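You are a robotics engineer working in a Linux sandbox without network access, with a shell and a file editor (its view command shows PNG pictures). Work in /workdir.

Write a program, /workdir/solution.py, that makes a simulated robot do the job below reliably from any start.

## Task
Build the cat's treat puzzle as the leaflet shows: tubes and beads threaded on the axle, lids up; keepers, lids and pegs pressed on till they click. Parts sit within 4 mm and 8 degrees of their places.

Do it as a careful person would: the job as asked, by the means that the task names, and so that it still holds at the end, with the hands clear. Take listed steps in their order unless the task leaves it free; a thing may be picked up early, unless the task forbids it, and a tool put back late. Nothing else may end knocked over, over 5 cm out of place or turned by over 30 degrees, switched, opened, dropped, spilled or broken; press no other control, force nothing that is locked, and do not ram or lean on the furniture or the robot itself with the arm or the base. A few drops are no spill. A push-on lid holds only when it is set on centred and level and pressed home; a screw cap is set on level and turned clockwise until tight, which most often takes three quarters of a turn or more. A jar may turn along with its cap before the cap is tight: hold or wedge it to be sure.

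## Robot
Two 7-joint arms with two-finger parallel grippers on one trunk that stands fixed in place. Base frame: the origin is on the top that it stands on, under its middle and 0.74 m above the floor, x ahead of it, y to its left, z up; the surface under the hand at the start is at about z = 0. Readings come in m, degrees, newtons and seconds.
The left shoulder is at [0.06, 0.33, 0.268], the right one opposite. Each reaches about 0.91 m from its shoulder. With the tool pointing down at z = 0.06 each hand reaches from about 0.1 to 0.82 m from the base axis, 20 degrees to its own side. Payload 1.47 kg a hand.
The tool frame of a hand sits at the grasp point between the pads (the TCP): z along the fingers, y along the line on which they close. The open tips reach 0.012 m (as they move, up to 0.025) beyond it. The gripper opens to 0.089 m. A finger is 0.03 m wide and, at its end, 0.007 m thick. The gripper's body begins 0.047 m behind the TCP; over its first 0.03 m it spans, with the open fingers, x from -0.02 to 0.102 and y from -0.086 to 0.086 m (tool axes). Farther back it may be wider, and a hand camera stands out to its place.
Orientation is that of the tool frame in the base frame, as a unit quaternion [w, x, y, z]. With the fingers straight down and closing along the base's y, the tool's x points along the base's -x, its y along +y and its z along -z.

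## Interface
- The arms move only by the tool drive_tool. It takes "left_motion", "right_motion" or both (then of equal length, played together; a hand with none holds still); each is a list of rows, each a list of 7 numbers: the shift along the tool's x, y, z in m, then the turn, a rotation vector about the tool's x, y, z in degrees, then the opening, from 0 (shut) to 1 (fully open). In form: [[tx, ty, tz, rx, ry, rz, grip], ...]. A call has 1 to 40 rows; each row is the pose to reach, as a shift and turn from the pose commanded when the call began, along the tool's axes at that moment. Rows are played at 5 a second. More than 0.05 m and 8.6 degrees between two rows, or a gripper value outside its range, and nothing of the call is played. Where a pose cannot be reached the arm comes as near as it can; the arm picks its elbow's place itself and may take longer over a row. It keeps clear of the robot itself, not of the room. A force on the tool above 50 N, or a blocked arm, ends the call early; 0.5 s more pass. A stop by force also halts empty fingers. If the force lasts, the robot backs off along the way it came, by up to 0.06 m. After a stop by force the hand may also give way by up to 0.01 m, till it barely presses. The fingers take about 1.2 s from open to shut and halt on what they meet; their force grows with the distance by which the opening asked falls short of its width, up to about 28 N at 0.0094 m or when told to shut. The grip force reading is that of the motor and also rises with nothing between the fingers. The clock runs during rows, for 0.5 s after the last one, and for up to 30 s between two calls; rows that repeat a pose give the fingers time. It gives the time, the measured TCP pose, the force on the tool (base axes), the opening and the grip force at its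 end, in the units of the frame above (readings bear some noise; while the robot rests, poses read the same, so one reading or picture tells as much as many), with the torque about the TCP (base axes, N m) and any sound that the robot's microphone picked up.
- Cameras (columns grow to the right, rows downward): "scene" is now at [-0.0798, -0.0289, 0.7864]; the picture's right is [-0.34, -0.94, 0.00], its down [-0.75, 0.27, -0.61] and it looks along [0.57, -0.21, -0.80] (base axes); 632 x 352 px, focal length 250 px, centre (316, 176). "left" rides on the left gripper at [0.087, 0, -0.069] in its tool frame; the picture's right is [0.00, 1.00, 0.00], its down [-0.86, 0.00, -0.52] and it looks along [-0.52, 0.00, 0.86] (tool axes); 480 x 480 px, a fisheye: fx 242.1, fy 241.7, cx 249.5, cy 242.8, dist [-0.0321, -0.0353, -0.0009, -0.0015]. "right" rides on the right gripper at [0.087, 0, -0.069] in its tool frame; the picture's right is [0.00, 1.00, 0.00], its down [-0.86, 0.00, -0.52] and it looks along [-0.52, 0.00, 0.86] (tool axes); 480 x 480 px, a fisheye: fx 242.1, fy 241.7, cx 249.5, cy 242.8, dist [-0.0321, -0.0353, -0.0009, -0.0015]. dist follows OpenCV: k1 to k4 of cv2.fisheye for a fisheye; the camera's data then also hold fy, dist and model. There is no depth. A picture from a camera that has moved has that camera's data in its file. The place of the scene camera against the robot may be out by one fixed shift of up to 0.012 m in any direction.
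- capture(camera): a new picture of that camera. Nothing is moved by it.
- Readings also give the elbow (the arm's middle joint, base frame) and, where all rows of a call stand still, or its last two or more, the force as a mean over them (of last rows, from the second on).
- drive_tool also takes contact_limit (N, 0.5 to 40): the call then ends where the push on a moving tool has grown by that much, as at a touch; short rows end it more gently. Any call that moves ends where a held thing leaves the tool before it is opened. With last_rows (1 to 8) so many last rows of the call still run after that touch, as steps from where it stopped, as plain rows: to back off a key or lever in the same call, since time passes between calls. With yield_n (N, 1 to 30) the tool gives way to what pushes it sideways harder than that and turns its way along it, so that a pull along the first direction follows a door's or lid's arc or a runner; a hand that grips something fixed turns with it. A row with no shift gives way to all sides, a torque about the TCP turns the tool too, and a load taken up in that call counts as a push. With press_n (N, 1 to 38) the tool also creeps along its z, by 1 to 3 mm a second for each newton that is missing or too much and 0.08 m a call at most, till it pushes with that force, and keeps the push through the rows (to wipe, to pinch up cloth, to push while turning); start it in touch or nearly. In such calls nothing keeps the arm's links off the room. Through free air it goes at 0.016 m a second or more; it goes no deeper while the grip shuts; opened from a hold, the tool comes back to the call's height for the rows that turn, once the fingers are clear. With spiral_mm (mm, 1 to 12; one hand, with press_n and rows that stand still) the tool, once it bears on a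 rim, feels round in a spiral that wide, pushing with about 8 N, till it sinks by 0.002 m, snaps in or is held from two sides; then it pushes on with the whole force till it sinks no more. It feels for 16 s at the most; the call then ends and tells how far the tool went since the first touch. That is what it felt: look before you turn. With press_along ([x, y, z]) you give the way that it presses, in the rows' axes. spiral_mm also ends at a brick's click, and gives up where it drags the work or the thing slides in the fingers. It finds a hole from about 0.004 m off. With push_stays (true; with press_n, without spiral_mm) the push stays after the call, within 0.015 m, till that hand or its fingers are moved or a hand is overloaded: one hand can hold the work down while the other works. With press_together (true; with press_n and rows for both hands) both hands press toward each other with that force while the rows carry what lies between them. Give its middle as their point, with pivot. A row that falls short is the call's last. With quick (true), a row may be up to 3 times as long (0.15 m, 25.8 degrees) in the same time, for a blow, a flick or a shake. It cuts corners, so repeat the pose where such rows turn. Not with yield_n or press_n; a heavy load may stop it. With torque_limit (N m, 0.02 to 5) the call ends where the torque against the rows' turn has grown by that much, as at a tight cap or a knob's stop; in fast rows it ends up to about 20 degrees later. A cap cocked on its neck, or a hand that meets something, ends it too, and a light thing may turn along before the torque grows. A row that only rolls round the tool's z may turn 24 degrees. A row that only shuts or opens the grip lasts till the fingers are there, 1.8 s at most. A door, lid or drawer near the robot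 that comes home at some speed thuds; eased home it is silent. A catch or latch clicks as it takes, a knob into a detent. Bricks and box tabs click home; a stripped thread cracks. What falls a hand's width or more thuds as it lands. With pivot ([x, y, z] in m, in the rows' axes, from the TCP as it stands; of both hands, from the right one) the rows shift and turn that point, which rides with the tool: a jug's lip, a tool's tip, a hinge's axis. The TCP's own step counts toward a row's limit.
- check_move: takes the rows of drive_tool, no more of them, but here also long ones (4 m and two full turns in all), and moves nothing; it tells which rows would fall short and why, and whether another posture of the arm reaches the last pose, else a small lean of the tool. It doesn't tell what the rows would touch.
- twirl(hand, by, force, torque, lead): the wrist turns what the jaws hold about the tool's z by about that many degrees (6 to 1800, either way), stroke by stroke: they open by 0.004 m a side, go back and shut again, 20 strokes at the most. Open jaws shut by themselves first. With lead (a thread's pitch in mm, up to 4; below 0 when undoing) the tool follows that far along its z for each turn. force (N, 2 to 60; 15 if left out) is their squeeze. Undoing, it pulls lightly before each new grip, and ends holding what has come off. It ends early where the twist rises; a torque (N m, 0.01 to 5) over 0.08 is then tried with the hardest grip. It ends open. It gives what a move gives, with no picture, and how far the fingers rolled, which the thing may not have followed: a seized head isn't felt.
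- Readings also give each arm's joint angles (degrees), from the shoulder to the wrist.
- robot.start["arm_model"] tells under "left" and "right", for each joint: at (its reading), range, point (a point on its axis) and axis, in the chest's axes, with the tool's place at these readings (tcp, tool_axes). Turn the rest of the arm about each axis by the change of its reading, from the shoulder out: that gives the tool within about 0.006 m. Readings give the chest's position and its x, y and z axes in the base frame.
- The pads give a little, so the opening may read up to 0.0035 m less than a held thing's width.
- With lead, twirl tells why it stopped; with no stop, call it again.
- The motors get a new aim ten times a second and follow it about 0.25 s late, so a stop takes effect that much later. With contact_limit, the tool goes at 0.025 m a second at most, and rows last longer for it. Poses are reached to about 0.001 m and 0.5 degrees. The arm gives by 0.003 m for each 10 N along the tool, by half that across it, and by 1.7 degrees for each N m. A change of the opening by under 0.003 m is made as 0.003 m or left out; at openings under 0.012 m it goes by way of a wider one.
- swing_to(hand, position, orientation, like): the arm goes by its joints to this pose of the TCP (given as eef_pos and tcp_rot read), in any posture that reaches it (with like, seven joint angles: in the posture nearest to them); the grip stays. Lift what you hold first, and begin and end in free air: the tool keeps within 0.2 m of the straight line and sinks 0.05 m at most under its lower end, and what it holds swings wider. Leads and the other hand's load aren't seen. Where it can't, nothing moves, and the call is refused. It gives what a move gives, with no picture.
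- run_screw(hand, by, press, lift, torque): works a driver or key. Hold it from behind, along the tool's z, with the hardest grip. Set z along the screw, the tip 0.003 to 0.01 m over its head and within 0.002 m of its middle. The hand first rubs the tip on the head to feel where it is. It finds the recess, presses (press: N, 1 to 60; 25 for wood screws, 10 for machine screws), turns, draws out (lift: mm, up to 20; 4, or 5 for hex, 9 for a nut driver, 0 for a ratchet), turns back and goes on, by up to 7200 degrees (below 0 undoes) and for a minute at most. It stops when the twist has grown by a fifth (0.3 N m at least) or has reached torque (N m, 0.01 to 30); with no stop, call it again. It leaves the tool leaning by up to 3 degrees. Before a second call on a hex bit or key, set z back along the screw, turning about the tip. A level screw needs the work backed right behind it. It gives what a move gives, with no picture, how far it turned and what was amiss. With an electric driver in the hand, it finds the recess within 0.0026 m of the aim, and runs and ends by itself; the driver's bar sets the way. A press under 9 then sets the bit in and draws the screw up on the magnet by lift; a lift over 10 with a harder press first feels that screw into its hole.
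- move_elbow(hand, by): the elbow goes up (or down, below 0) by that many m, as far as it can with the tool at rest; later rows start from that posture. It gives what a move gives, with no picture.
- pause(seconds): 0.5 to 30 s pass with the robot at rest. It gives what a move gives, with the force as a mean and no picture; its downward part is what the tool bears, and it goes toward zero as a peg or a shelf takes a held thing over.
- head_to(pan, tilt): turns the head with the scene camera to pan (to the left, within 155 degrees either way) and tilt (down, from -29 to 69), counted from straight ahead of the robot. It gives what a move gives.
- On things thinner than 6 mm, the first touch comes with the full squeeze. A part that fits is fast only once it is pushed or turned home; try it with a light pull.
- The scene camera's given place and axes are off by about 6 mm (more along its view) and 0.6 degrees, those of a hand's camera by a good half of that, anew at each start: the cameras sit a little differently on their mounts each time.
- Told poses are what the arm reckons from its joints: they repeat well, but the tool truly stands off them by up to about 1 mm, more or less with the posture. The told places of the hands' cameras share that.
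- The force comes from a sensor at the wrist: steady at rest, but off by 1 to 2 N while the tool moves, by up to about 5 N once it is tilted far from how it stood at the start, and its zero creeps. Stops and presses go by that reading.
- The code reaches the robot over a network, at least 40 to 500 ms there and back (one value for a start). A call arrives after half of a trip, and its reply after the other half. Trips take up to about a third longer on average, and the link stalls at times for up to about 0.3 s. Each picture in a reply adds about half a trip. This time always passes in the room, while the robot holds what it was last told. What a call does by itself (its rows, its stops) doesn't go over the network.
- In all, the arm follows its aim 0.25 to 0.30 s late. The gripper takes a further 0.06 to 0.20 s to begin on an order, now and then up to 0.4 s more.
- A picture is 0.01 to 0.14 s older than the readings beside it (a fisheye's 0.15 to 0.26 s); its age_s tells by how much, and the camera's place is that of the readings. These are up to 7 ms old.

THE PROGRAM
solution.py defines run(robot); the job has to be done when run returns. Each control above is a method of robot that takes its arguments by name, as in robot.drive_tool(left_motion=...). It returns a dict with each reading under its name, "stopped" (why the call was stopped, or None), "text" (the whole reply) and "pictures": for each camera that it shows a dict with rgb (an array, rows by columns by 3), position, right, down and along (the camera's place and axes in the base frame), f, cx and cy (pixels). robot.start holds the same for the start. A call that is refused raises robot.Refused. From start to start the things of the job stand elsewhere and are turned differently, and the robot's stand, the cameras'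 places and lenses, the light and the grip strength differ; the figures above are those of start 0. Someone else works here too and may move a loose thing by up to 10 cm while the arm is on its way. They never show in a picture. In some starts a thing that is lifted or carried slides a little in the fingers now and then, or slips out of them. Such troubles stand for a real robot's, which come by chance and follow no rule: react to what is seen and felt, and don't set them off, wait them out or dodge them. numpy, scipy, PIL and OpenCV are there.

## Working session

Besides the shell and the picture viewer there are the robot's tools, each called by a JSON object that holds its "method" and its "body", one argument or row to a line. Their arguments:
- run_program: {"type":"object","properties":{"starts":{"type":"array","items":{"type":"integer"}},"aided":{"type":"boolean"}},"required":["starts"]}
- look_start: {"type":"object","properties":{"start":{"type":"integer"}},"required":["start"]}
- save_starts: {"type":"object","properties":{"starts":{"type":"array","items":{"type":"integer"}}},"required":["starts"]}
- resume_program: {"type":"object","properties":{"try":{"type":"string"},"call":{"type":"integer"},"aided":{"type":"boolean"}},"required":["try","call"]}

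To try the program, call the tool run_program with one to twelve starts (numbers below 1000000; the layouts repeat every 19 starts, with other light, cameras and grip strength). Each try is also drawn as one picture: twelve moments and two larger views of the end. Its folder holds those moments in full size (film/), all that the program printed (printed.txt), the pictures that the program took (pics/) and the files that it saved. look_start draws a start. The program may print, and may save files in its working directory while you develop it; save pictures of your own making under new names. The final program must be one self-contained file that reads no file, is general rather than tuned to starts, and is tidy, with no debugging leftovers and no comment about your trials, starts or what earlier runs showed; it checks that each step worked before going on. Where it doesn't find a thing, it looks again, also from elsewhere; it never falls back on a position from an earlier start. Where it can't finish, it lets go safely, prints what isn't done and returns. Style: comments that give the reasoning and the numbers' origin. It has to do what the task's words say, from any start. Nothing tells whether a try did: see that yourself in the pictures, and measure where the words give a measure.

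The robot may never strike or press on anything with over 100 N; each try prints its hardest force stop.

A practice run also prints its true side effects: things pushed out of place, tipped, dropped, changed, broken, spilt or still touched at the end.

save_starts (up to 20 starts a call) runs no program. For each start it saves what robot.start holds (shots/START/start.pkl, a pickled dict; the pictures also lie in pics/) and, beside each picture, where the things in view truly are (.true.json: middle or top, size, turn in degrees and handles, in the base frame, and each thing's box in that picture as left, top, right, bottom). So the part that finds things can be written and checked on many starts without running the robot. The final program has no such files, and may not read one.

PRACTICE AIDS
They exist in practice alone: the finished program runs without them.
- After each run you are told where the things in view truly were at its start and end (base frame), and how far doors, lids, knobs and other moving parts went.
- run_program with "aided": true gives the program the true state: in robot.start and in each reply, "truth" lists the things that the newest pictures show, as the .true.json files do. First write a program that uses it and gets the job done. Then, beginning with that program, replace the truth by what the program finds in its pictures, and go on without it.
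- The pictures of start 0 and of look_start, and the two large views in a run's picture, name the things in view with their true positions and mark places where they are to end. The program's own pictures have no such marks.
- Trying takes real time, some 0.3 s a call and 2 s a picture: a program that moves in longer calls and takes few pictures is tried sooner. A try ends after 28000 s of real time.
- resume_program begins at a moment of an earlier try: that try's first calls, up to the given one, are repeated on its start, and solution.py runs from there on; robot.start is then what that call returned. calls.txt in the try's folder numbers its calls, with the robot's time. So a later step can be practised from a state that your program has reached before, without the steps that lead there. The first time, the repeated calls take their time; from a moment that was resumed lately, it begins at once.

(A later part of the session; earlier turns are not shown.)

```bash
cd /workdir/dev; cat motion.py; cat dbg.py drop.py
```

```text
# ---------------------------------------------------------------- the hands

FULL_OPENING = 0.0887
DOWN = np.diag([1.0, -1.0, -1.0])
# The hand camera's place and line of sight in the tool's frame; pitched by OVERHEAD it looks straight down.
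CAMERA, SIGHT, OVERHEAD = np.array([0.087, 0, -0.069]), unit(np.array([-0.52, 0, 0.855])), -31


class Mishap(Exception):
    """Something went wrong that another attempt may put right."""


def tool(p, yaw, pitch=0.0):
    """A hand pointing down, its camera side towards yaw; pitch leans the fingers away from the camera."""
    return Pose(p, turn(Z, yaw) @ turn(Y, pitch) @ DOWN)


def sighting(at, distance, R):
    """The hand, turned by R, with at in the middle of its camera's picture."""
    return Pose(at - R @ (SIGHT * distance + CAMERA), R)


def looking(at, distance, yaw, pitch=OVERHEAD):
    return sighting(at, distance, tool(at, yaw, pitch).R)


def heading(pose):
    """The yaw of tool(), read from the line on which the fingers close."""
    return np.degrees(np.arctan2(pose.R[0, 1], -pose.R[1, 1]))


def fingertips(opening):
    """The fingers' four end corners. They swing on links 55 mm long: 12 mm beyond the TCP when open, 24 when shut."""
    reach = np.sqrt(0.055 ** 2 - (opening / 2 - 0.0089) ** 2) - 0.030
    return np.array([(x, y * opening / 2, reach) for x in (-0.015, 0.015) for y in (-1, 1)])


def hand_shape(opening):
    """Body, fingers and knuckles in the tool's frame, a little larger than they look from the camera."""
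    inner, end = opening / 2 / MM + 1.2, fingertips(opening)[0, 2] / MM
    solids = [box((-25, 35), (-70, 70), (-75, -49))]
    for side in (-1, 1):
        solids.append(Solid([(x, side * (inner + y), end + z) for x in (-17, 17)
                             for y, z in ((0, 1), (7, 1), (12, -20), (15, -45), (0, -60))]))
        solids.append(Solid([(x, side * y, z) for x in (-19, 19)
                             for y, z in ((inner, end - 36), (inner + 18, end - 36), (inner + 42, -50), (5, -55))]))
    return solids


OPEN_FINGERS = Patch([box((-13.6, 15.3), (side * 44.35, side * 52), (-26, 10)) for side in (-1, 1)], darkness, lit=-10)
CAMERA_AND_WRIST = [box((35, 102), (-30, 30), (-110, -47)), box((-30, 35), (-55, 55), (-110, -75)),
                    lathe([(-240, 48), (-110, 48)])]


class Hand:
    def __init__(self, robot, side, rest):
        self.robot, self.side, self.rest = robot, side, rest
        self.model = robot.start["arm_model"][side]
        self.chest = np.array(robot.start["chest position"])
        self.shoulder = self.chest + self.model["point"][1]
        self.mount = np.zeros(6)
        self.load, self.in_hand, self.clicked = None, None, False
        self.read(robot.start)
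        self.opening = min(self.width, FULL_OPENING)
        self.aim = self.pose

    def read(self, reply):
        w, *xyz = reply[self.side + "_tcp_rot"]
        self.pose = Pose(reply[self.side + "_eef_pos"], Rotation.from_quat([*xyz, w]).as_matrix())
        self.force = np.array(reply[self.side + "_wrist_force"])
        self.width = reply[self.side + "_gripper_width"]
        self.elbow = np.array(reply[self.side + "_elbow"])
        # Passing over the shoulder can leave its first and third joints half a turn round, near the first one's stop.
        self.twisted = abs(reply[self.side + "_joint angles"][2]) > 80
        self.reply = reply
        self.clicked |= reply.get("heard") == "snap"
        if self.load:
            self.load.pose = self.pose * self.in_hand
            # The pads give by up to 3.5 mm, so only a narrower reading means that the part is gone.
            if self.width < self.load.part.width - 0.006 or "left the tool" in (reply["stopped"] or ""):
                lost, self.load = self.load, None
                lost.known = False
                raise Mishap(f"the {lost.part.name} slipped out of the fingers")
        return reply

    def shape(self, opening=None):
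        return hand_shape(opening or max(self.width, self.opening)) + CAMERA_AND_WRIST

    def overlap(self):
        """How far the load's top stands above the fingertips, and so how far it could slide without dropping."""
        return self.load.skin[:, 2].max() - (self.pose * fingertips(self.load.part.width))[:, 2].min()

    def calm(self):
        """The arm creeps on after a move, and a picture is up to 0.26 s older than the place it is given."""
        self.read(self.robot.pause(seconds=0.7))

    def picture(self):
        view = View(self.robot.capture(camera=self.side)["pictures"][self.side], self.pose, self.mount)
        view.screens.append((hand_shape(self.width), self.pose, [OPEN_FINGERS]))
        return view

    def kinematics(self, joints):
        """The tool's pose, and each joint's point and axis, at these joint angles."""
        chain, points, axes = Pose(self.chest), [], []
        for point, axis, by in zip(self.model["point"], self.model["axis"], joints - self.model["at"]):
            points.append(chain * point)
            axes.append(chain.R @ axis)
            spin = turn(unit(np.array(axis)), by)
            chain = chain * Pose(point - spin @ point, spin)
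        hand = Pose(self.model["tcp"], nearest_rotation(np.array(self.model["tool_axes"]).T))
        return chain * hand, np.array(points), np.array(axes)

    def elbow_up(self, goal):
        """Joint angles for goal with the elbow high (third joint straight), and how far they miss it."""
        joints = np.array([0.0, 10, 0, 90, 0, 80, 0])
        low, high = np.array(self.model["range"]).T
        moving = [0, 1, 3, 4, 5, 6]
        for _ in range(60):
            pose, points, axes = self.kinematics(joints)
            miss = np.r_[goal.p - pose.p, 0.3 * Rotation.from_matrix(goal.R @ pose.R.T).as_rotvec()]
            if np.linalg.norm(miss) < 1e-4:
                break
            rates = np.r_[np.cross(axes, pose.p - points).T, 0.3 * axes.T][:, moving]
            step = np.linalg.solve(rates.T @ rates + 2e-4 * np.eye(6), rates.T @ miss)
            joints[moving] += np.degrees(step) * min(1, 0.3 / abs(step).max())
            joints = np.clip(joints, low, high)
        return joints, np.linalg.norm(miss)

    def reaches(self, goal):
        """With 15 mm to spare, and short of the ends of the elbow's and the wrist's ranges.
        Stretched any further, the upper arm would come down on the easel."""
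        joints, miss = self.elbow_up(goal.shifted(0.015 * unit((goal.p - self.shoulder) * (1, 1, 0))))
        return miss < 5e-4 and 45 < joints[3] < 170 and abs(joints[6]) < 160

    def at_ease(self, goal):
        """In reach and with the wrist bent: to get past a straight wrist, the arm swings its elbow far down."""
        return self.reaches(goal) and self.elbow_up(goal)[0][5] > 10

    def nearest(self, pose):
        """pose, drawn towards the middle of the arm's range until it is in reach."""
        for _ in range(20):
            if self.reaches(pose):
                break
            pose = pose.shifted(0.02 * unit((self.shoulder + 0.4 * X - pose.p) * (1, 1, 0)))
        return pose

    def roll(self, pose):
        """The heading, counted from the direction in which the arm reaches out."""
        x, y, _ = pose.p - self.shoulder
        return wrap(heading(pose) - np.degrees(np.arctan2(y, x)))

    def bearing(self, pose):
        """The heading, counted so that it never jumps within the wrist's range."""
        x, y, _ = pose.p - self.shoulder
        return np.degrees(np.arctan2(y, x)) + self.roll(pose)

    def path(self, start, goal, step):
        """Poses on a straight line. The hand turns about the vertical, which keeps a load upright. Where its pitch
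        changes anyway, it rolls about itself instead, which keeps the wrist from swinging out of reach."""
        by = self.bearing(goal) - self.bearing(start)
        lean = Rotation.from_matrix(goal.R @ start.R.T @ turn(Z, -by)).as_rotvec(degrees=True)
        if np.linalg.norm(lean) < 10:
            def turned(k):
                return turn(Z, by * (k - 1)) @ turn(lean, k) @ turn(Z, by) @ start.R
        else:
            lean = Rotation.from_matrix(goal.R @ turn(Z, by) @ start.R.T).as_rotvec(degrees=True)

            def turned(k):
                return turn(lean, k) @ start.R @ turn(Z, -by * k)
        swept = Rotation.from_matrix([turned(k + 0.01) @ turned(k).T for k in (0, 0.5, 1)]).magnitude().max() / 0.01
        count = int(max(1, np.ceil(np.linalg.norm(goal.p - start.p) / step), np.ceil(np.degrees(swept) / 8)))
        return [Pose(start.p + (goal.p - start.p) * k, turned(k)) for k in np.arange(1, count + 1) / count]

    def drive(self, poses, **options):
        rows = [self.aim.inverse() * pose for pose in poses]
        rows = [[*row.p, *Rotation.from_matrix(row.R).as_rotvec(degrees=True), self.opening / FULL_OPENING] for row in rows]
        self.aim = poses[-1]
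        return self.read(self.robot.drive_tool(**{self.side + "_motion": np.array(rows).tolist()}, **options))

    def follow(self, stations, step=None, **feeling):
        """Through free air; returns whether the hand got to the last of the stations."""
        step = step or (0.03 if self.load else 0.045)
        poses = [self.pose]
        for station in stations:
            poses += self.path(poses[-1], station, step)
        self.aim = self.pose
        for first in range(1, len(poses), 40):
            if self.drive(poses[first:first + 40], **feeling)["stopped"]:
                if feeling:
                    return False
                raise Mishap(f"the {self.side} arm was stopped on its way")
        return self.is_at(stations[-1], 0.006)

    def is_at(self, goal, within):
        """A turn counts by how far it moves the wrist, 0.12 m away."""
        miss = self.pose.inverse() * goal
        return max(np.linalg.norm(miss.p), 0.12 * Rotation.from_matrix(miss.R).magnitude()) < within

    def move(self, *goals, step=None):
        """Each goal is held for a row, so that no corner is cut."""
        if not self.follow([goal for goal in goals for _ in range(2)], step):
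            raise Mishap(f"the {self.side} arm fell short")

    def touch(self, goal, step=0.003):
        """Slowly towards goal. Returns how far short of it the hand met something."""
        self.aim = self.pose
        way = unit(goal.p - self.pose.p)
        self.drive(self.path(self.pose, goal, max(step, np.linalg.norm(goal.p - self.pose.p) / 38)) + [goal], contact_limit=4)
        self.aim = self.pose
        return (goal.p - self.pose.p) @ way

    def steer(self, aim):
        """A step in touch with something, where the arm stays behind its aim. The last rows give a mean force."""
        self.drive(self.path(self.aim, aim, 0.004) + [aim] * 2)

    def grip(self, opening):
        self.opening = opening
        self.drive([self.aim] * 2)

    def swing(self, goal):
        x, y, z, w = Rotation.from_matrix(goal.R).as_quat()
        self.read(self.robot.swing_to(hand=self.side, position=goal.p.tolist(), orientation=[w, x, y, z],
                                      like=self.elbow_up(goal)[0].tolist()))
        self.aim = self.pose

    def straighten(self):
        """Back to the posture with the elbow high. The hand strays on the way, so this is done well above everything."""
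        x, y, z = self.pose.p
        high = self.nearest(Pose((max(x, 0.48), y, 0.33), self.pose.R))
        self.follow([self.pose.shifted(max(0.3 - z, 0) * Z), high])
        self.swing(high)

    def raise_elbow(self):
        """Left to itself the elbow sinks sideways, which makes the arm soft and brings it near the easel."""
        sunk = self.kinematics(self.elbow_up(self.pose)[0])[1][3, 2] - self.elbow[2]
        if sunk > 0.02:
            self.read(self.robot.move_elbow(hand=self.side, by=float(sunk)))


import pickle, sys as _sys, traceback as _tb, base64 as _b64, builtins as _bi
np.set_printoptions(precision=1,suppress=True,linewidth=250)
_log=open('log.txt','w',buffering=1); _S={'calls':0,'pics':0,'t':0,'truth':None,'att':0,'job':None}; _known={}
def log(*a): _bi.print(f"{_S['t']:6.0f} c{_S['calls']}",*a,file=_log)
def print(*a): log('!!',*a); _bi.print(f"{_S['t']:.0f}",*a)
def _who(k=2): return '<'.join(f.name for f in _tb.extract_stack()[::-1] if f.name[0] not in '_<' and f.name not in('attempt','build','run','look','log') and f.filename==_who.__code__.co_filename)[:60]
def _watch(truth):
    if truth: _S['truth']=truth
    for t in truth or []:
        c=np.r_[t['centre'],t.get('tilt',0)/1000]; K=_known.setdefault(t['name'],[])
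        if not any(np.linalg.norm(c-k)<0.0025 for k in K):
            if _S['pics']>14: log(f"      truth {t['name']} {t['centre']} yaw {t['yaw']} tilt {t.get('tilt')}")
            K.append(c)
class _Robot:
    def __init__(s,r): s.r=r; s.start=dict(r.start); s.Refused=r.Refused
    def __getattr__(s,n):
        def _call(**k):
            rep=getattr(s.r,n)(**k); _S['calls']+=1; _S['t']=rep.get('time',_S['t'])
            if n in('move_elbow','swing_to'): log('  ',n,k.get('hand'),k.get('by'),np.round(rep[k['hand']+'_joint angles']))
            if rep.get('stopped') or rep.get('heard'): log('   STOP' if rep.get('stopped') else '   HEARD',(rep.get('stopped') or '')[:70],rep.get('heard'),_who(),*([np.round(rep['right_joint angles']),np.round(rep['left_joint angles'])] if 'blocked' in (rep.get('stopped') or '') else []))
            return rep
        return _call
def _picture(h):
    r=h.robot.capture(camera=h.side); pic=r['pictures'][h.side]; _S['pics']+=1; j=_S['job']; label=_who()
    pickle.dump({'pic':pic,'truth':r.get('truth'),'side':h.side,'mount':h.mount.copy(),'label':label,'state':{'p':h.pose.p,'R':h.pose.R,'w':h.width},
       'things':[(_nm(t.part),t.pose.p,t.pose.R,t.known) for t in [j.base]+j.kit]},open(f"v{_S['pics']:03d}.pkl",'wb'))
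    log(f"  pic {_S['pics']} {h.side[0]} {label}"); _watch(r.get('truth'))
    v=View(pic,h.pose,h.mount); v.screens.append((hand_shape(h.width),h.pose,[OPEN_FINGERS])); return v
Hand.picture=_picture
_KEY={'threaded axle':'green treat tube','upright':'upright','keeper':'axle keeper','lid':'tube lid','peg':'maze peg','bead':'spacer bead','cup':'paw cup','axle':'axle','base':'cat puzzle base','green tube':'green treat tube','orange tube':'orange treat tube','purple tube':'purple treat tube'}
def _err(part,pose):
    T=[t for t in _S['truth'] or [] if t['name']==_KEY[part.name]]
    if not T: return ''
    c=pose*(part.line if part.kind is AXLE else (0,0,part.height/2)); t=min(T,key=lambda t:np.linalg.norm(t['centre']-c))
    return (f"true z {t['foot_top_z']} " if part is AXLE else '')+(f"tilt {t.get('tilt')} " if t.get('tilt',0)>3 else '')+'vs truth '+str(np.r_[(c-t['centre'])*1000,wrap(pose.yaw-t['yaw']+(90 if part is UPRIGHT else 0),180) if part.period else 0])
_PARTS=[p for k in[BASE,UPRIGHT,KEEPER,LID,PEG,BEAD,CUP,ORANGE,GREEN,PURPLE,AXLE,TRAIN] for p in k.attitudes[:3]+([UPENDED[k]] if k is KEEPER else k.attitudes[3:])]+[UPENDED[UPRIGHT]]
def _nm(p): return p.name+('' if p is p.kind else '#'+str(p.kind.attitudes.index(p) if p in p.kind.attitudes else 9 if p in UPENDED.values() else 'M'))
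_refine=refine
def refine(patches,views,pose,*a,**k):
    q,m=_refine(patches,views,pose,*a,**k); f=_sys._getframe(1).f_code.co_name
    if f not in('find','level','<listcomp>','<genexpr>','check_load','calibrate'):
        part=[p for p in _PARTS if patches[0] in p.patches]
        if part:
            part=part[0]; log('    fit',f,_nm(part),'d',(q.p-pose.p)*1000,Rotation.from_matrix(q.R@pose.R.T).as_rotvec(degrees=True),f'm {m:.2f}',_err(part,q),*(['tip',(q*AXLE_TIP).p*1000] if part is AXLE else []))
    return q,m
def _wrap(cls,name,after):
    f=getattr(cls,name)
    def _g(s,*a,**k):
        r=f(s,*a,**k); after(s,r,*a); return r
    _g.__name__=name; setattr(cls,name,_g)
_wrap(Rod,'check',lambda s,r,*a:log('    rod',f'm {r[1]:.2f}',_err(AXLE,r[0])))
_wrap(Hand,'steer',lambda s,r,*a:log('     steer',s.pose.p*1000,'lag',(s.aim.p-s.pose.p)*1000,'F',s.force,'M',np.array(s.reply[s.side+'_moment'])*10,*(['FL',np.array(s.reply['left_wrist_force'])] if _S['job'].left.load else [])))
_wrap(Hand,'touch',lambda s,r,*a:log(f'    touch {_who()[:22]} short {r*1000:.1f}',s.pose.p*1000,'F',s.force))
_wrap(Hand,'grip',lambda s,r,*a:log(f'    grip {a[0]:.3f} w {s.width}','F',s.force,'J',np.round(s.reply[s.side+'_joint angles']).astype(int)))
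_wrap(Job,'calibrate',lambda s,r,h:log(' CAL',h.side,h.mount*1000,_err(BASE,s.base.pose)))
_wrap(Job,'lay_out_bench',lambda s,r:log(' BENCH',s.bench.p*1000,s.easel))
_wrap(Job,'pocket_side',lambda s,r,t:log(' pocket',r,t.pose.yaw))
def _load(s,h,v):
    before=h.load.pose; _check_load(s,h,v); q,m=_refine(h.load.part.patches,[v],h.load.pose,(0.5,1.5,4,0,1,0),standing(h.pose.p,heading(h.pose)))
    log('    load',_nm(h.load.part),'slid',(h.load.pose.p-before.p)*1000,'refit',(q.p-h.load.pose.p)*1000,f'm {m:.2f}',_err(h.load.part,h.load.pose))
_check_load=Job.check_load; Job.check_load=_load
def _found(s,r,views,around,radius,count,strayed):
    r=sorted(r,key=lambda f:-f[1]); (_S['att']>4 or not r or r[0][1]<0.8) and log('    find',_nm(s),*[f'{m:.2f} t{p.tilt:.0f} z{p.p[2]*1000:.0f} {_err(s,p).replace('vs truth ','') or p.p*1000}' for p,m in r[:3] if m>0.4])
_wrap(Part,'find',_found); _wrap(Rod,'find',_found)
def _state(j):
    P=lambda p:p and (p.p.tolist(),p.R.tolist())
    return {'att':_S['att'],'things':[(P(t.pose),t.known,P(t.seat),P(t.home),P(t.taken_from),_PARTS.index(t.part if t.part in _PARTS else t.part.kind)) for t in [j.base]+j.kit],'spots':[p.tolist() for p in j.spots],'threaded':[j.kit.index(t) for t in j.threaded],'places':[float(j.tube_places.get(p,0)) for p in TUBES],'bench':P(j.bench),'easel':[float(e) for e in j.easel],
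      'hands':[(h.mount.tolist(),h.load and j.kit.index(h.load),P(h.in_hand),float(h.opening),h.load is not None) for h in(j.left,j.right)],'start':{k:j.left.robot.start[k] for k in('arm_model','chest position')}}
def _restore(j,d):
    P=lambda p:p and Pose(*p)
    for t,(p,k,s,h,f,i) in zip([j.base]+j.kit,d['things']): t.pose,t.known,t.seat,t.home,t.taken_from,t.part=P(p),k,P(s),P(h),P(f),_PARTS[i]
    j.spots=[np.array(p) for p in d['spots']]
    j.threaded=[j.kit[i] for i in d['threaded']]; j.tube_places=dict(zip(TUBES,d.get('places',[]))); j.bench=P(d['bench']); j.easel=d['easel'] if type(d['easel']) is list else (0.342,d['easel'])
    for h,(m,l,ih,o,has) in zip((j.left,j.right),d['hands']): h.mount[:]=m; h.load=j.kit[l] if has else None; h.in_hand=P(ih); h.opening=o
_attempt=Job.attempt
def _att(j,step,*a):
    _S['att']+=1
    if RESUME and _S['att']<RESUME['att']: return True
    if RESUME and _S['att']==RESUME['att']: _restore(j,RESUME)
    if _S['att']==HOOK_AT: hook(j)
    if _S['att']==STOP_AT: return False
    log('STEP',_S['att'],step.__name__,*[getattr(x,'name',getattr(x,'side','')) for x in a]); pickle.dump(_state(j),open(f"ck{_S['att']:02d}_c{_S['calls']}.pkl",'wb'))
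    return _attempt(j,step,*a)
Job.attempt=_att
_init=Job.__init__; _swing=Hand.swing
def _jinit(j,robot): _S['job']=j; _init(j,robot)
Job.__init__=_jinit
_run=run
def run(robot):
    r=_Robot(robot)
    if RESUME: r.start.update(RESUME['start']); _S['pics']=300
    try: _run(r)
    except Exception: print(_tb.format_exc()[-900:])
    print('end',_S['calls'],'calls',_S['pics'],'pics')
_pick=Job.pick
def _lpick(j,hand,thing,holds):
    room,hold,op=j.grasp(hand,thing,holds); q=thing.pose*hold
    log('   pick',hand.side,_nm(thing.part),f'w {thing.part.width*1000:.0f} room {room*1000:.1f} heading {heading(q):.0f} lean {180-q.tilt:.0f} tips z {(q*fingertips(thing.part.width))[:,2].min()*1000:.1f} snags {len(thing.snags)}',(q.p-thing.pose.p)*1000)
    return _pick(j,hand,thing,holds)
Job.pick=_lpick
RESUME=None; HOOK_AT=STOP_AT=0
_wrap(Job,'identify',lambda s,r,t,*a:_S['att']>4 and log('   identified',t.known and _nm(t.part),t.pose.p*1000,round(t.pose.yaw),'tilt',round(t.pose.tilt)))
_wrap(Job,'free_spot',lambda s,r,h,*a:log('   spot',h.side,_nm(h.load.part),r.p*1000,round(r.yaw),'heading',round(heading(s.holding(h,r))),'for',*[u.side for u,_ in a]))

def _trial_goal(j,kind,rng):
    b=j.base.pose
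    if kind is LID: return (j.train.seat.shifted((j.tube_places[list(TUBES)[rng.integers(3)]],0,0.0814)),90,(0,))
    if kind is KEEPER: return (standing(SOCKET*(rng.choice([-1,1]),1,0)+0.1363*Z),90,None)
    if kind is PEG: return (standing(STUDS[rng.integers(4)],-90),0,None)
    if kind is CUP: return (standing(RING,-90),0,None)
    if kind is UPRIGHT: return (standing(SOCKET*(rng.choice([-1,1]),1,1),-90),0,None)
    if kind is BEAD: return (b.inverse()*j.bench*Pose((-0.05,0,0.03)),j.bench.yaw-180,None)
    return (b.inverse()*j.bench*Pose((-0.05,0,0)),j.bench.yaw,(0,-15,-30,-40))
def _drop(j,hand,thing,seat,rng):
    goal=j.holding(hand,j.base.pose*seat).shifted((0.056 if thing.part is UPRIGHT else 0.037)*Z)
    way=j.route(hand,goal)+[goal]; k=rng.integers(2,len(way)); u=rng.random()
    last=Pose(way[k-1].p*(1-u)+way[k].p*u,way[k].R)
    hand.follow(way[:k]+[last],step=0.012)
    log('DROP',_nm(thing.part),thing.pose.p*1000,'base frame',(j.base.pose.inverse()*thing.pose.p)*1000)
    w=thing.part.width; hand.load=None; thing.known=False; hand.grip(w+0.004); hand.grip(0)
def hook(j):
    global print
    rng=np.random.default_rng(SEED+int(j.base.pose.p[0]*1e4)); say=print; print=lambda *a:log('!!',*a); res=[]; dead=[]
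    for k,kind in enumerate(KINDS):
        L=[t for t in j.loose(kind) if t not in dead]
        if not L: continue
        thing=L[rng.integers(len(L))]; seat,towards,pitches=_trial_goal(j,kind,rng); hand=j.left if kind in TUBES else j.right
        def take(): j.take(hand,thing,towards,pitches)
        def drop(): take(); _drop(j,hand,thing,seat,rng)
        def recover(): take(); j.set_down(hand,j.free_spot(hand) if rng.random()<0.3 or kind is UPRIGHT else standing(thing.home.p,thing.home.yaw if kind.period else hand.load.pose.yaw)); thing.known=kind is not BEAD
        log('TRIAL',k,kind.name); ok=_attempt(j,drop); c=_S['calls']; ok=ok and _attempt(j,recover)
        log('RESULT',k,kind.name,ok,_S['calls']-c); res.append(f"{kind.name}:{_S['calls']-c if ok else 'FAIL'}")
        if not ok:
            dead.append(thing); _attempt(j,j.retire)
    say(*res); print=say
```

```bash
cd /workdir/dev; sed -n 1,460p job.py
```

```text
# ---------------------------------------------------------------- the job

# Where the hands search: the middle of the top, and its right and left thirds with the parts that lie there.
MIDDLE = np.array([0.53, -0.2, PLATE_TOP])
RIGHT_SIDE, RIGHT_KIT = np.array([0.54, -0.56, MAT]), [UPRIGHT] * 2 + [KEEPER] * 2 + [PEG] * 4 + [BEAD] * 2 + [CUP]
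LEFT_SIDE, LEFT_KIT = np.array([0.55, 0.13, MAT]), [AXLE, PURPLE, GREEN, ORANGE] + [LID] * 3
# Bare wood that both hands reach, between the left mat and the robot.
BARE = np.array([0.29, 0.18, TOP])
TOUR = [np.array([x, y, MAT]) for x in (0.48, 0.66) for y in (-0.6, -0.33, -0.06, 0.2)] + [BARE]
# Distance, yaw and pitch of the views of the base from which each camera's mount is worked out.
CALIBRATION = {"right": [(0.28, 0, -25), (0.25, 90, -15), (0.2, 45, 15), (0.25, -80, -15), (0.18, 0, -20)],
               "left": [(0.28, 0, -20), (0.28, 80, 0), (0.2, 20, -10), (0.27, -100, -31), (0.25, -50, -35)]}
# Offsets in steps for feeling round an opening that was missed: the aim itself, then two rings.
FEEL = np.array([(0, 0)] + [(r * np.cos(a), r * np.sin(a)) for r in (1, 2) for a in np.arange(6 * r) * np.pi / (3 * r)])


class Thing:
    """One of the kit's parts. home is where it was first found, seat its place on the base once it is there.
    snags are points beside it that the fingers have to keep clear of, as seen or felt."""

    def __init__(self, part, pose):
        self.part, self.pose, self.known, self.snags = part, pose, False, []
        self.home = self.seat = self.taken_from = None

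    @property
    def skin(self):
        return self.pose * self.part.skin

    @property
    def spot(self):
        """The place under its middle, no lower than a mat."""
        skin = self.skin
        return np.r_[(skin.min(0) + skin.max(0))[:2] / 2, max(skin[:, 2].min(), MAT)]

    @property
    def askew(self):
        return self.pose.tilt > 3 or min(abs(self.pose.p[2] - z) for z in LEVELS) > 0.003

    def holds(self, towards, pitches=None):
        """The hand's poses for taking it, in its own frame: first those at the first pitch and a heading near towards."""
        pitches = pitches or self.part.pitches
        options = sorted((abs(wrap(self.pose.yaw + yaw - towards)) + 4 * abs(pitch - pitches[0]), yaw, pitch)
                         for yaw in range(0, 360, min(self.part.period, 180) or 15) for pitch in pitches)
        return [self.part.hold(yaw, pitch) for _, yaw, pitch in options]


class Job:
    def __init__(self, robot):
        self.left = Hand(robot, "left", tool((0.42, 0.52, 0.3), 0))
        self.right = Hand(robot, "right", tool((0.48, -0.52, 0.28), 0))
        self.base = Thing(BASE, Pose(MIDDLE))
        self.kit = [Thing(part, Pose(RIGHT_SIDE)) for part in RIGHT_KIT] + [Thing(part, Pose(LEFT_SIDE)) for part in LEFT_KIT]
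        self.train = Thing(TRAIN, Pose(BARE))
        self.kit.append(self.train)
        self.threaded, self.tube_places = [], {}
        self.axle = self.loose(AXLE)[0]
        self.bench, self.spots = None, []
        # The left corner of the easel's foot; until it is measured, as far out as it could be.
        self.easel = 0.37, 0.06

    def loose(self, part):
        return [thing for thing in self.kit if thing.part.kind is part and not thing.seat and thing not in self.threaded]

    def other(self, hand):
        return self.left if hand is self.right else self.right

    def free_hands(self, thing):
        """The empty hands, the one nearer to thing first."""
        return sorted((hand for hand in (self.right, self.left) if not hand.load),
                      key=lambda hand: np.linalg.norm(hand.shoulder - thing.pose.p))

    # ------------------------------------------------------------ getting about

    def clutter(self, hand, without):
        """Points on the known things and their stands, on the other hand if it has to stay,
        and on the leaflet's easel and the basin that stand before the robot."""
        other = self.other(hand)
        # The easel leans back by 25 degrees and may stand askew by 7.
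        points = [[(min(self.easel[0] + 0.12 * along, 0.37) - 0.46 * z, self.easel[1] - along, z)
                   for along in np.arange(0, 0.52, 0.02) for z in np.arange(0, 0.29, 0.02)],
                  [(0.36, y, 0.1) for y in np.arange(-0.76, -0.44, 0.02)]]
        points += [thing.skin for thing in [self.base] + self.kit if thing.known and thing is not without]
        points += [thing.home * solid.skin for thing in self.kit if thing.home for solid in STANDS.get(thing.part.kind, ())]
        points += [other.pose * solid.skin for solid in other.shape() if other.load]
        return np.vstack(points)

    def workable(self, p):
        return (0.05 if p[1] > self.easel[1] + 0.02 else self.easel[0] - 0.01) < p[0] < 0.85

    @staticmethod
    def clearance(solids, poses, points):
        near = [pose.inverse() * points[np.linalg.norm(points - pose.p, axis=1) < 0.28] for pose in poses]
        near = np.vstack(near + [[(1, 1, 1)]])
        return min(solid.distance(near).min() for solid in solids)

    def route(self, hand, goal, clear=0.015):
        """Stations on the way to goal, clear above all that lies under it. A load is kept low, so that it can't fall
        far: its way bends round what is tall, and the hand turns early or late. An empty hand goes straight,
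        and higher than any part could be that was moved meanwhile."""
        start, load = hand.pose, hand.load
        chord = (goal.p - start.p) * (1, 1, 0)
        turns = [pose.R for pose in [start] + hand.path(start, goal, np.inf)]
        strides = int(np.linalg.norm(chord) / (0.027 if load else 0.04)) + 1
        count = strides + len(turns) - 1 if load else max(strides + 1, len(turns))
        line, lane = np.linspace(start.p, goal.p, count), 0.01 * np.cross(Z, unit(chord + 1e-9))
        held = hand.in_hand * load.part.skin if load else np.zeros((1, 3))
        body = thinned(np.vstack([solid.skin for solid in hand.shape()] + [held]), 0.01)
        relief = Relief(self.clutter(hand, load), PLATE_TOP)

        def lowest(places, R):
            return relief.depth(places[..., None, :] * (1, 1, 0) + body @ R.T).max(-1) + clear

        def risk(places, R):
            """How far it would fall. Being over another part, or near the top's far edge or the easel, adds to that."""
            beneath = relief.depth(places * (1, 1, 0) + R @ held.mean(0) * (1, 1, 0))
            return lowest(places, R) + (held @ R[2]).min() + 2 * beneath + 2 * np.maximum(abs(places[:, 0] - 0.53) - 0.12, 0)

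        def stations(offsets, turned):
            places = line + np.convolve(offsets, (0.25, 0.5, 0.25), "full")[1:-1, None] * lane
            places[[0, -1]] = start.p, goal.p
            z = np.array([lowest(p, R) for p, R in zip(places, turned)])
            z = np.maximum(z, np.r_[start.p[2], np.zeros(count - 2), goal.p[2]] if load else np.maximum(line[:, 2], 0.18))
            # It climbs at 45 degrees and is up a stride early, as the arm cuts corners.
            gone = np.cumsum(np.linalg.norm(np.diff(places[:, :2], axis=0, prepend=places[:1, :2]), axis=1))
            z = (z - np.maximum(abs(gone - gone[:, None]) - 0.03, 0)).max(1)
            return [Pose([*p[:2], height], R) for p, height, R in zip(places, z, turned)]
        options = [(np.inf, np.zeros(count), [turns[k] for k in np.linspace(0.5, len(turns) - 0.5, count).astype(int)])]
        for lead in np.unique(np.linspace(0, strides - 1, 5).astype(int)) if load else ():
            turned = [turns[k] for k in np.clip(np.arange(count) - lead, 0, len(turns) - 1)]
            lanes = np.arange(-22, 23)[:, None] * lane
            offsets, cost = cheapest_lanes(np.array([risk(p + lanes, R) for p, R in zip(line, turned)]))
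            options.append((cost, offsets, turned))
        for _, offsets, turned in sorted(options, key=lambda option: option[0]):
            way = stations(offsets, turned)
            if all(hand.at_ease(pose) for pose in way[2:-2:3]):
                break
        return [hand.nearest(pose) for pose in way[:1] + way + way[-1:]]

    def carry(self, hand, goal):
        """Slowly and by feel, since a load that slides down in the fingers would be dragged through what lies below.
        After a touch the load is looked at, and goes on higher. Returns the goal, put right for any slide."""
        place = goal * hand.in_hand
        for clear in 0.015, 0.025, 0.04, 0.06:
            goal = self.holding(hand, place)
            if hand.follow(self.route(hand, goal, clear) + [goal] * 2, contact_limit=4):
                return goal
            self.check_load(hand, self.look(hand))
        raise Mishap(f"the {hand.load.part.name} doesn't get to its place")

    def travel(self, hand, goal):
        other = self.other(hand)
        if not other.load and goal is not hand.rest and np.linalg.norm(other.pose.p - other.rest.p) > 0.02:
            self.travel(other, other.rest)
        if hand.twisted and not hand.load:
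            hand.straighten()
        if len(hand.path(hand.pose.shifted((goal.p - hand.pose.p) * Z), goal, 0.02)) > 1:
            if hand.load:
                goal = self.carry(hand, goal)
            elif not hand.follow(self.route(hand, goal)) or hand.twisted:
                hand.straighten()
                if not hand.follow(self.route(hand, goal)):
                    raise Mishap(f"the {hand.side} arm fell short")
        if not hand.is_at(goal, 0.002):
            hand.move(goal)
        hand.raise_elbow()

    def look(self, hand, pose=None):
        if pose:
            self.travel(hand, pose)
        hand.calm()
        view = hand.picture()
        view.screens += [(thing.part.solids, thing.pose, thing.part.patches) for thing in self.kit
                         if thing.known and np.linalg.norm((thing.pose.p - view.eye.p)[:2]) < 0.25]
        return view

    def overlook(self, hand, at, distance):
        """A view from as nearly straight above as the wrist allows, with the fingers wide open and so out of the
        picture's middle. A hand with a load stays turned as it is, or the tubes could slide off the axle."""
        at = np.array([max(at[0], 0.4 if at[1] < self.easel[1] + 0.08 else 0.28), at[1], at[2]])
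        x, y, _ = at - hand.shoulder
        if hand.load:
            pose = hand.nearest(sighting(at, distance, hand.pose.R))
        else:
            poses = [hand.nearest(looking(at, distance, np.degrees(np.arctan2(y, x)), pitch)) for pitch in (OVERHEAD, -20, -10)]
            pose, hand.opening = next(filter(hand.at_ease, poses), poses[-1]), FULL_OPENING
        points = self.clutter(hand, hand.load)
        while pose.p[2] < 0.3 and self.clearance(hand.shape(), [pose], points) < 0.02:
            pose = hand.nearest(pose.shifted(0.02 * Z))
        return self.look(hand, pose)

    # ------------------------------------------------------------ finding things

    def seek_base(self, hand):
        """Its outline can't tell which way round it stands; its sockets are on the side of the robot."""
        shapes = [standing((0, 0, TOP), yaw) for yaw in range(0, 180, 6)]
        for aside, distance in ((0, 0.34), (0.06 * X, 0.38), (0.1 * Y, 0.38), (-0.1 * Y, 0.38)):
            view = self.overlook(hand, self.base.pose.p + aside, distance)
            for guess in search(BASE.patches[0], [view], self.base.pose.p, 0.2, shapes, 2):
                pose, match = refine(BASE.patches, [view], guess, (20, 20, 5, 0, 0, 8), reaches=(12, 5, 2))
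                if match > 0.6:
                    return self.put_base(pose)
        raise Mishap("the base is not to be seen")

    def put_base(self, pose):
        self.base.pose, self.base.known = standing([*pose.p[:2], TOP], pose.yaw), True
        for thing in self.kit:
            if thing.seat:
                thing.pose = self.base.pose * thing.seat

    def check_base(self, hand, view):
        """Bring the base's place up to date. Returns how far it has moved."""
        before = self.base.pose
        pose, match = refine(BASE.patches, [view], before, (5, 5, 0, 0, 0, 3))
        if match < 0.65:
            self.seek_base(hand)
            return np.inf
        self.put_base(pose)
        return np.linalg.norm(self.base.pose * SOCKET - before * SOCKET)

    def calibrate(self, hand):
        """The camera sits some 4 mm and 0.4 degrees off its told place; only the true one makes all views agree."""
        self.seek_base(hand)
        at = self.base.pose.p + PLATE_TOP * Z + (0.05 * Y if hand is self.left else 0)
        views = [self.look(hand, hand.nearest(looking(at, *sight))) for sight in CALIBRATION[hand.side]]

        def arrange(u):
            hand.mount[:] = u[:6] * np.repeat([0.004, 0.007], 3)
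            pose = self.base.pose.nudged(np.r_[u[6:9] * (0.01, 0.01, 0.001), 0, 0, u[9] * 0.05])
            return [(BASE.patches[0], view, pose) for view in views] + [(OPEN_FINGERS, view, view.hand) for view in views]
        u, _ = fit(arrange, 10, (14, 8, 4, 2))
        pose = arrange(u)[0][2]
        if min(refine(BASE.patches, [view], pose, (0.1, 0, 0, 0, 0, 0), reaches=(2,))[1] for view in views) < 0.5:
            hand.mount[:] = 0
            raise Mishap("the views of the base don't agree")
        self.put_base(pose)

    def identify(self, thing, views, around, radius, leaning):
        """Take thing to be the best fit whose place no other thing takes up, in the room or in all the pictures.
        Holes that are seen as well count for more than a bare outline that fits a little better."""
        others = [other for other in self.kit if other.known and other is not thing]
        count = 3 + sum(other.part.kind is thing.part.kind for other in others)

        def vacant(part, pose):
            core = pose * (0.7 * part.skin + 0.3 * part.skin.mean(0))
            for other in others:
                back, solids = other.pose.inverse(), other.part.solids
                sights = [(back * view.eye.p, back * core.mean(0, keepdims=True)) for view in views]
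                alike = other.part.kind is part.kind and all(any(solid.blocks(*sight) for solid in solids) for sight in sights)
                if alike or np.any([solid.distance(back * core) < 0 for solid in solids], 0).mean() > 0.2:
                    return False
            # A scrap of an outline fits anywhere, so most of it has to show in one picture.
            return max(view.shows(core, None).mean() for view in views) > 0.6
        fits = [(match + 0.1 * len(part.patches), part, pose)
                for part in (thing.part.kind.attitudes if thing.home else [thing.part])
                for pose, match in part.find(views, around, radius, count, leaning)
                if match > 0.7 and self.workable(pose.p) and vacant(part, pose)]
        thing.known = bool(fits)
        if fits:
            _, thing.part, thing.pose = max(fits, key=lambda fitted: fitted[0])
            thing.home = thing.home or thing.pose

    def survey(self, hand, around, things):
        """Find the things in pairs of views from above; as long as one is missing, from other sides and then all
        over the top. One that was found before has since been moved or dropped: it may have fallen over,
        or lie on what was under it."""
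        perch = Relief(self.clutter(hand, None), MAT).depth(around * (1, 1, 0))
        around = np.r_[around[:2], MAT]
        tour = sorted(TOUR, key=lambda middle: np.linalg.norm(middle - around))
        pairs = [(around, Y), (around, X), *((middle, X + Y) for middle in tour), (around, X - Y)]
        if perch > 0.05:
            pairs.insert(1, (np.r_[around[:2], perch], Y))
        for middle, way in pairs:
            missing = [thing for thing in things if not thing.known]
            if missing:
                views = [self.overlook(hand, middle + side * 0.06 * unit(way), 0.33) for side in (-1, 1)]
            for thing in missing:
                self.identify(thing, views, middle, 0.24, leaning=bool(thing.home))
        missing = [thing.part.name for thing in things if not thing.known]
        if missing:
            raise Mishap("not found: " + ", ".join(missing))

    def examine(self, thing, leaning=False):
        """Which way up it rests shows only from close by."""
        at, thing.known = thing.spot, True
        views = [self.overlook(self.free_hands(thing)[0], at + side * 0.05 * Y, 0.21) for side in (-1, 1)]
        for view in views:
            view.screens = [screen for screen in view.screens if screen[1] is not thing.pose]
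        self.identify(thing, views, at, 0.03, leaning)
        if not thing.known:
            raise Mishap(f"the {thing.part.name} is not where it seemed to be")
        if thing.part is KEEPER:
            # The brightness of its top varies by 8 % at most, that of its hollow by 13 % at least.
            top = thing.pose * (np.array(list(product(range(-8, 9, 2), range(-20, 21, 2), [14.5]))) * MM)
            shades = [darkness(view.sample(view.project(top)))[view.shows(top, None)] for view in views]
            if any(len(shade) > 100 and shade.std() > 0.11 for shade in shades):
                thing.part = UPENDED[KEEPER]
        thing.snags += thing.part.ledges(views, thing.pose)
        return views

    def find_again(self, first):
        """What moved it may have moved the loose things around it as well, and those would be in the fingers' way."""
        lost = [] if first.known else [first]
        for thing in lost:
            self.survey(self.free_hands(thing)[0], thing.spot, [thing])
            views = self.examine(thing, leaning=True)
            for other in self.kit:
                near = other.known and other.pose.p[2] < 0.02 and np.linalg.norm(other.pose.p - thing.pose.p) < 0.15
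                if near and other not in lost + self.threaded + [self.axle] and not other.seat:
                    pose, match = likeliest(other.part.check(view, other.pose) for view in views)
                    if match < 0.5 or np.linalg.norm(pose.p - other.pose.p) > 0.004:
                        other.known = False
                        lost.append(other)

    def lay_out_bench(self):
        """The line on which the axle is threaded: its tip at the bench's origin, the rest along x. It runs aslant,
        so that the right wrist stays in front of the easel, and leaves room for the last tube at the top's left edge."""
        view = self.overlook(self.left, BARE, 0.36)
        steps, lanes = np.arange(0, 0.3, 0.002), np.arange(-0.04, 0.041, 0.01)

        def bare(way):
            places = BARE + steps[:, None] * way + lanes[:, None, None] * np.cross(Z, way)
            return np.median(steps[np.argmax(WOOD(view.sample(view.project(places))) < 0.5, axis=1)])
        left, right, ahead = bare(Y), bare(-Y), bare(X)
        if left + right < 0.33 or ahead < 0.05:
            raise Mishap("no room to thread the axle")
        self.bench = standing(BARE + (min(ahead - 0.085, 0.05), left - 0.19, 0), 100)
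        end = BARE[1] - right
        foot = np.array([[(x, end - y, TOP) for x in np.arange(0.38, 0.28, -0.002)] for y in (0.01, 0.02, 0.03)])
        white = np.median(whiteness(view.sample(view.project(foot))), 0)
        self.easel = foot[0, np.argmax(white > white.max() - 0.7), 0] + 0.003, end + 0.005
        # Level places for setting a part down: on the bench, and wherever one stood at first.
        self.spots = [self.bench * (x, y, 0) for x in np.arange(-0.06, 0.13, 0.03) for y in (0, 0.03)]
        self.spots += [thing.home.p for thing in self.kit if thing.home and thing.part not in STANDS]

    # ------------------------------------------------------------ taking and leaving

    def room(self, hand, pose, opening, width, points):
        """How much room the hand has on its way down to pose, and as it closes. A pose that the arm can't take
        at ease has none to spare, and so is a last resort."""
        if not (hand.reaches(pose) and hand.reaches(pose.shifted(0.12 * Z))):
            return -np.inf
        return min(self.clearance(hand.shape(opening), [pose.shifted(z * Z) for z in np.arange(0, 0.11, 0.02)], points),
                   self.clearance(hand_shape(width), [pose], points) + 0.002, np.inf if hand.at_ease(pose) else 0)

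    def surroundings(self, hand, thing):
        """The clutter round thing, without the plate or mat that it lies on."""
        points = np.vstack([self.clutter(hand, thing), *thing.snags])
        return points[points[:, 2] > min(thing.skin[:, 2].min(), PLATE_TOP) + 0.002]

    def grasp(self, hand, thing, holds):
        """Room, hold and opening: the first of the holds that has 3 mm of room, or else the one with the most."""
        points, plans = self.surroundings(hand, thing), []
        for hold in holds:
            for opening in thing.part.width + np.array([0.018, 0.009]):
                plans.append((self.room(hand, thing.pose * hold, opening, thing.part.width, points), hold, opening))
                if plans[-1][0] > 0.003:
                    return plans[-1]
        return max(plans, key=lambda plan: plan[0])

    def pick(self, hand, thing, holds):
        """Hover over thing and look, until it is seen where the hand is about to take it; then close on it."""
        part = thing.part
        for _ in range(3):
            room, hold, hand.opening = self.grasp(hand, thing, holds)
            if room == -np.inf:
                break
            pose = thing.pose * hold
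            rise = thing.skin[:, 2].max() + 0.03 - (pose * fingertips(part.width))[:, 2].min()
            seen, match = part.check(self.look(hand, pose.shifted(rise * Z)), thing.pose)
            if match < 0.55:
                break
            moved, thing.pose = np.linalg.norm(seen.p - thing.pose.p), seen
            if moved < 0.008:
                return self.close_on(hand, thing, seen * hold)
        thing.known = False
        raise Mishap(f"the {part.name} is not where it seemed to be, or out of reach")

    def close_on(self, hand, thing, pose):
        part, opening = thing.part, hand.opening
        thing.known = False
        hand.move(pose.shifted((hand.pose.p[2] - pose.p[2] - 0.015) * Z))
        met = hand.touch(pose, step=0.005) > 0.003
        if not met:
            hand.grip(0)
            if isinstance(part, Makeshift) and hand.width > 0.006:
                part.width = hand.width
        if met or abs(hand.width - part.width) > 0.004:
            hand.grip(opening)
            thing.snags += list(hand.pose * fingertips(opening + 0.007))
            raise Mishap(f"the fingers met something beside the {part.name}, or didn't close on it")
        # The fingers centre the part between them and square it up.
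        yaw = heading(hand.pose)
        if part.period == 360 and abs(wrap(thing.pose.yaw - yaw)) > 90:
            yaw += 180
        held = hand.pose.inverse() * standing(thing.pose.p, yaw)
        hand.load, hand.in_hand, hand.clicked = thing, Pose(held.p * (1, 0, 1), held.R), False
        thing.known, thing.snags = True, []
        if not thing.seat:
            thing.taken_from = hand.pose * hand.in_hand

    def clear_out(self, thing):
        """Move a thing that lies askew or hemmed in to a free level place, by the best hold that has room."""
        around = {hand: self.surroundings(hand, thing) for hand in self.free_hands(thing)}
        parts = [Makeshift(thing.part, thing.pose, yaw) for yaw in range(0, 180, 15)]
        options = [(cost, part, hold) for part in parts if part.width < 0.065 for cost, hold in part.rated_holds()]
        # The hand's shape is drawn up to 2 mm too large, so even that much overlap is worth a careful try.
        plan = -0.002, None
        for _, part, hold in sorted(options, key=lambda option: option[0]):
            for hand, points in around.items():
                pose, opening = part.pose * hold, part.width + 0.009
                if plan[0] <= 0.003 and self.clearance(hand_shape(opening), [pose], points) > plan[0]:
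                    room = self.room(hand, pose, opening, part.width, points)
                    plan = max(plan, (room, hand, part, hold), key=lambda plan: plan[0])
        if not plan[1]:
            thing.known, thing.snags = False, []
            raise Mishap(f"the fingers don't get at the {thing.part.name}")
        _, hand, thing.part, hold = plan
        thing.pose = thing.part.pose
        self.pick(hand, thing, [hold])
        thing.taken_from = self.free_spot(hand)
        self.set_down(hand, thing.taken_from)
        self.examine(thing)

    def take_by(self, hand, thing, holds):
        """Pick thing up by one of the holds. If none is free, it is first moved, by whichever hand gets at it."""
        room = self.grasp(hand, thing, holds)[0]
        if room < 0.003:
            for carrier in self.free_hands(thing):
                plain = thing.holds(0, (0, -15, -30, -40))
                if self.grasp(carrier, thing, plain)[0] > 0.003:
                    self.pick(carrier, thing, plain)
                    self.set_down(carrier, self.free_spot(carrier, (hand, holds[0])))
                    break
            else:
                if room < 0:
                    self.clear_out(thing)
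                    raise Mishap(f"the {thing.part.name} had to be moved first")
        self.pick(hand, thing, holds)

    def stand_up(self, thing):
        """Find thing if it is lost, and if it has fallen over, bring it back on its foot by quarter turns.
        Lying, its ends may look alike, so the look afterwards may well find it on its head."""
        self.find_again(thing)
        if thing.askew:
            self.clear_out(thing)
        for _ in range(6):
            part, hand = thing.part, self.free_hands(thing)[0]
            if not part.righted:
                return
            self.take_by(hand, thing, part.turning_holds())
            thing.part, hand.in_hand = part.righted, hand.in_hand * part.tip
            thing.taken_from = self.free_spot(hand)
            self.set_down(hand, thing.taken_from)
            if not thing.part.righted:
                self.examine(thing)
        raise Mishap(f"the {thing.part.name} doesn't stay on its foot")

    def take(self, hand, thing, towards, pitches=None):
```

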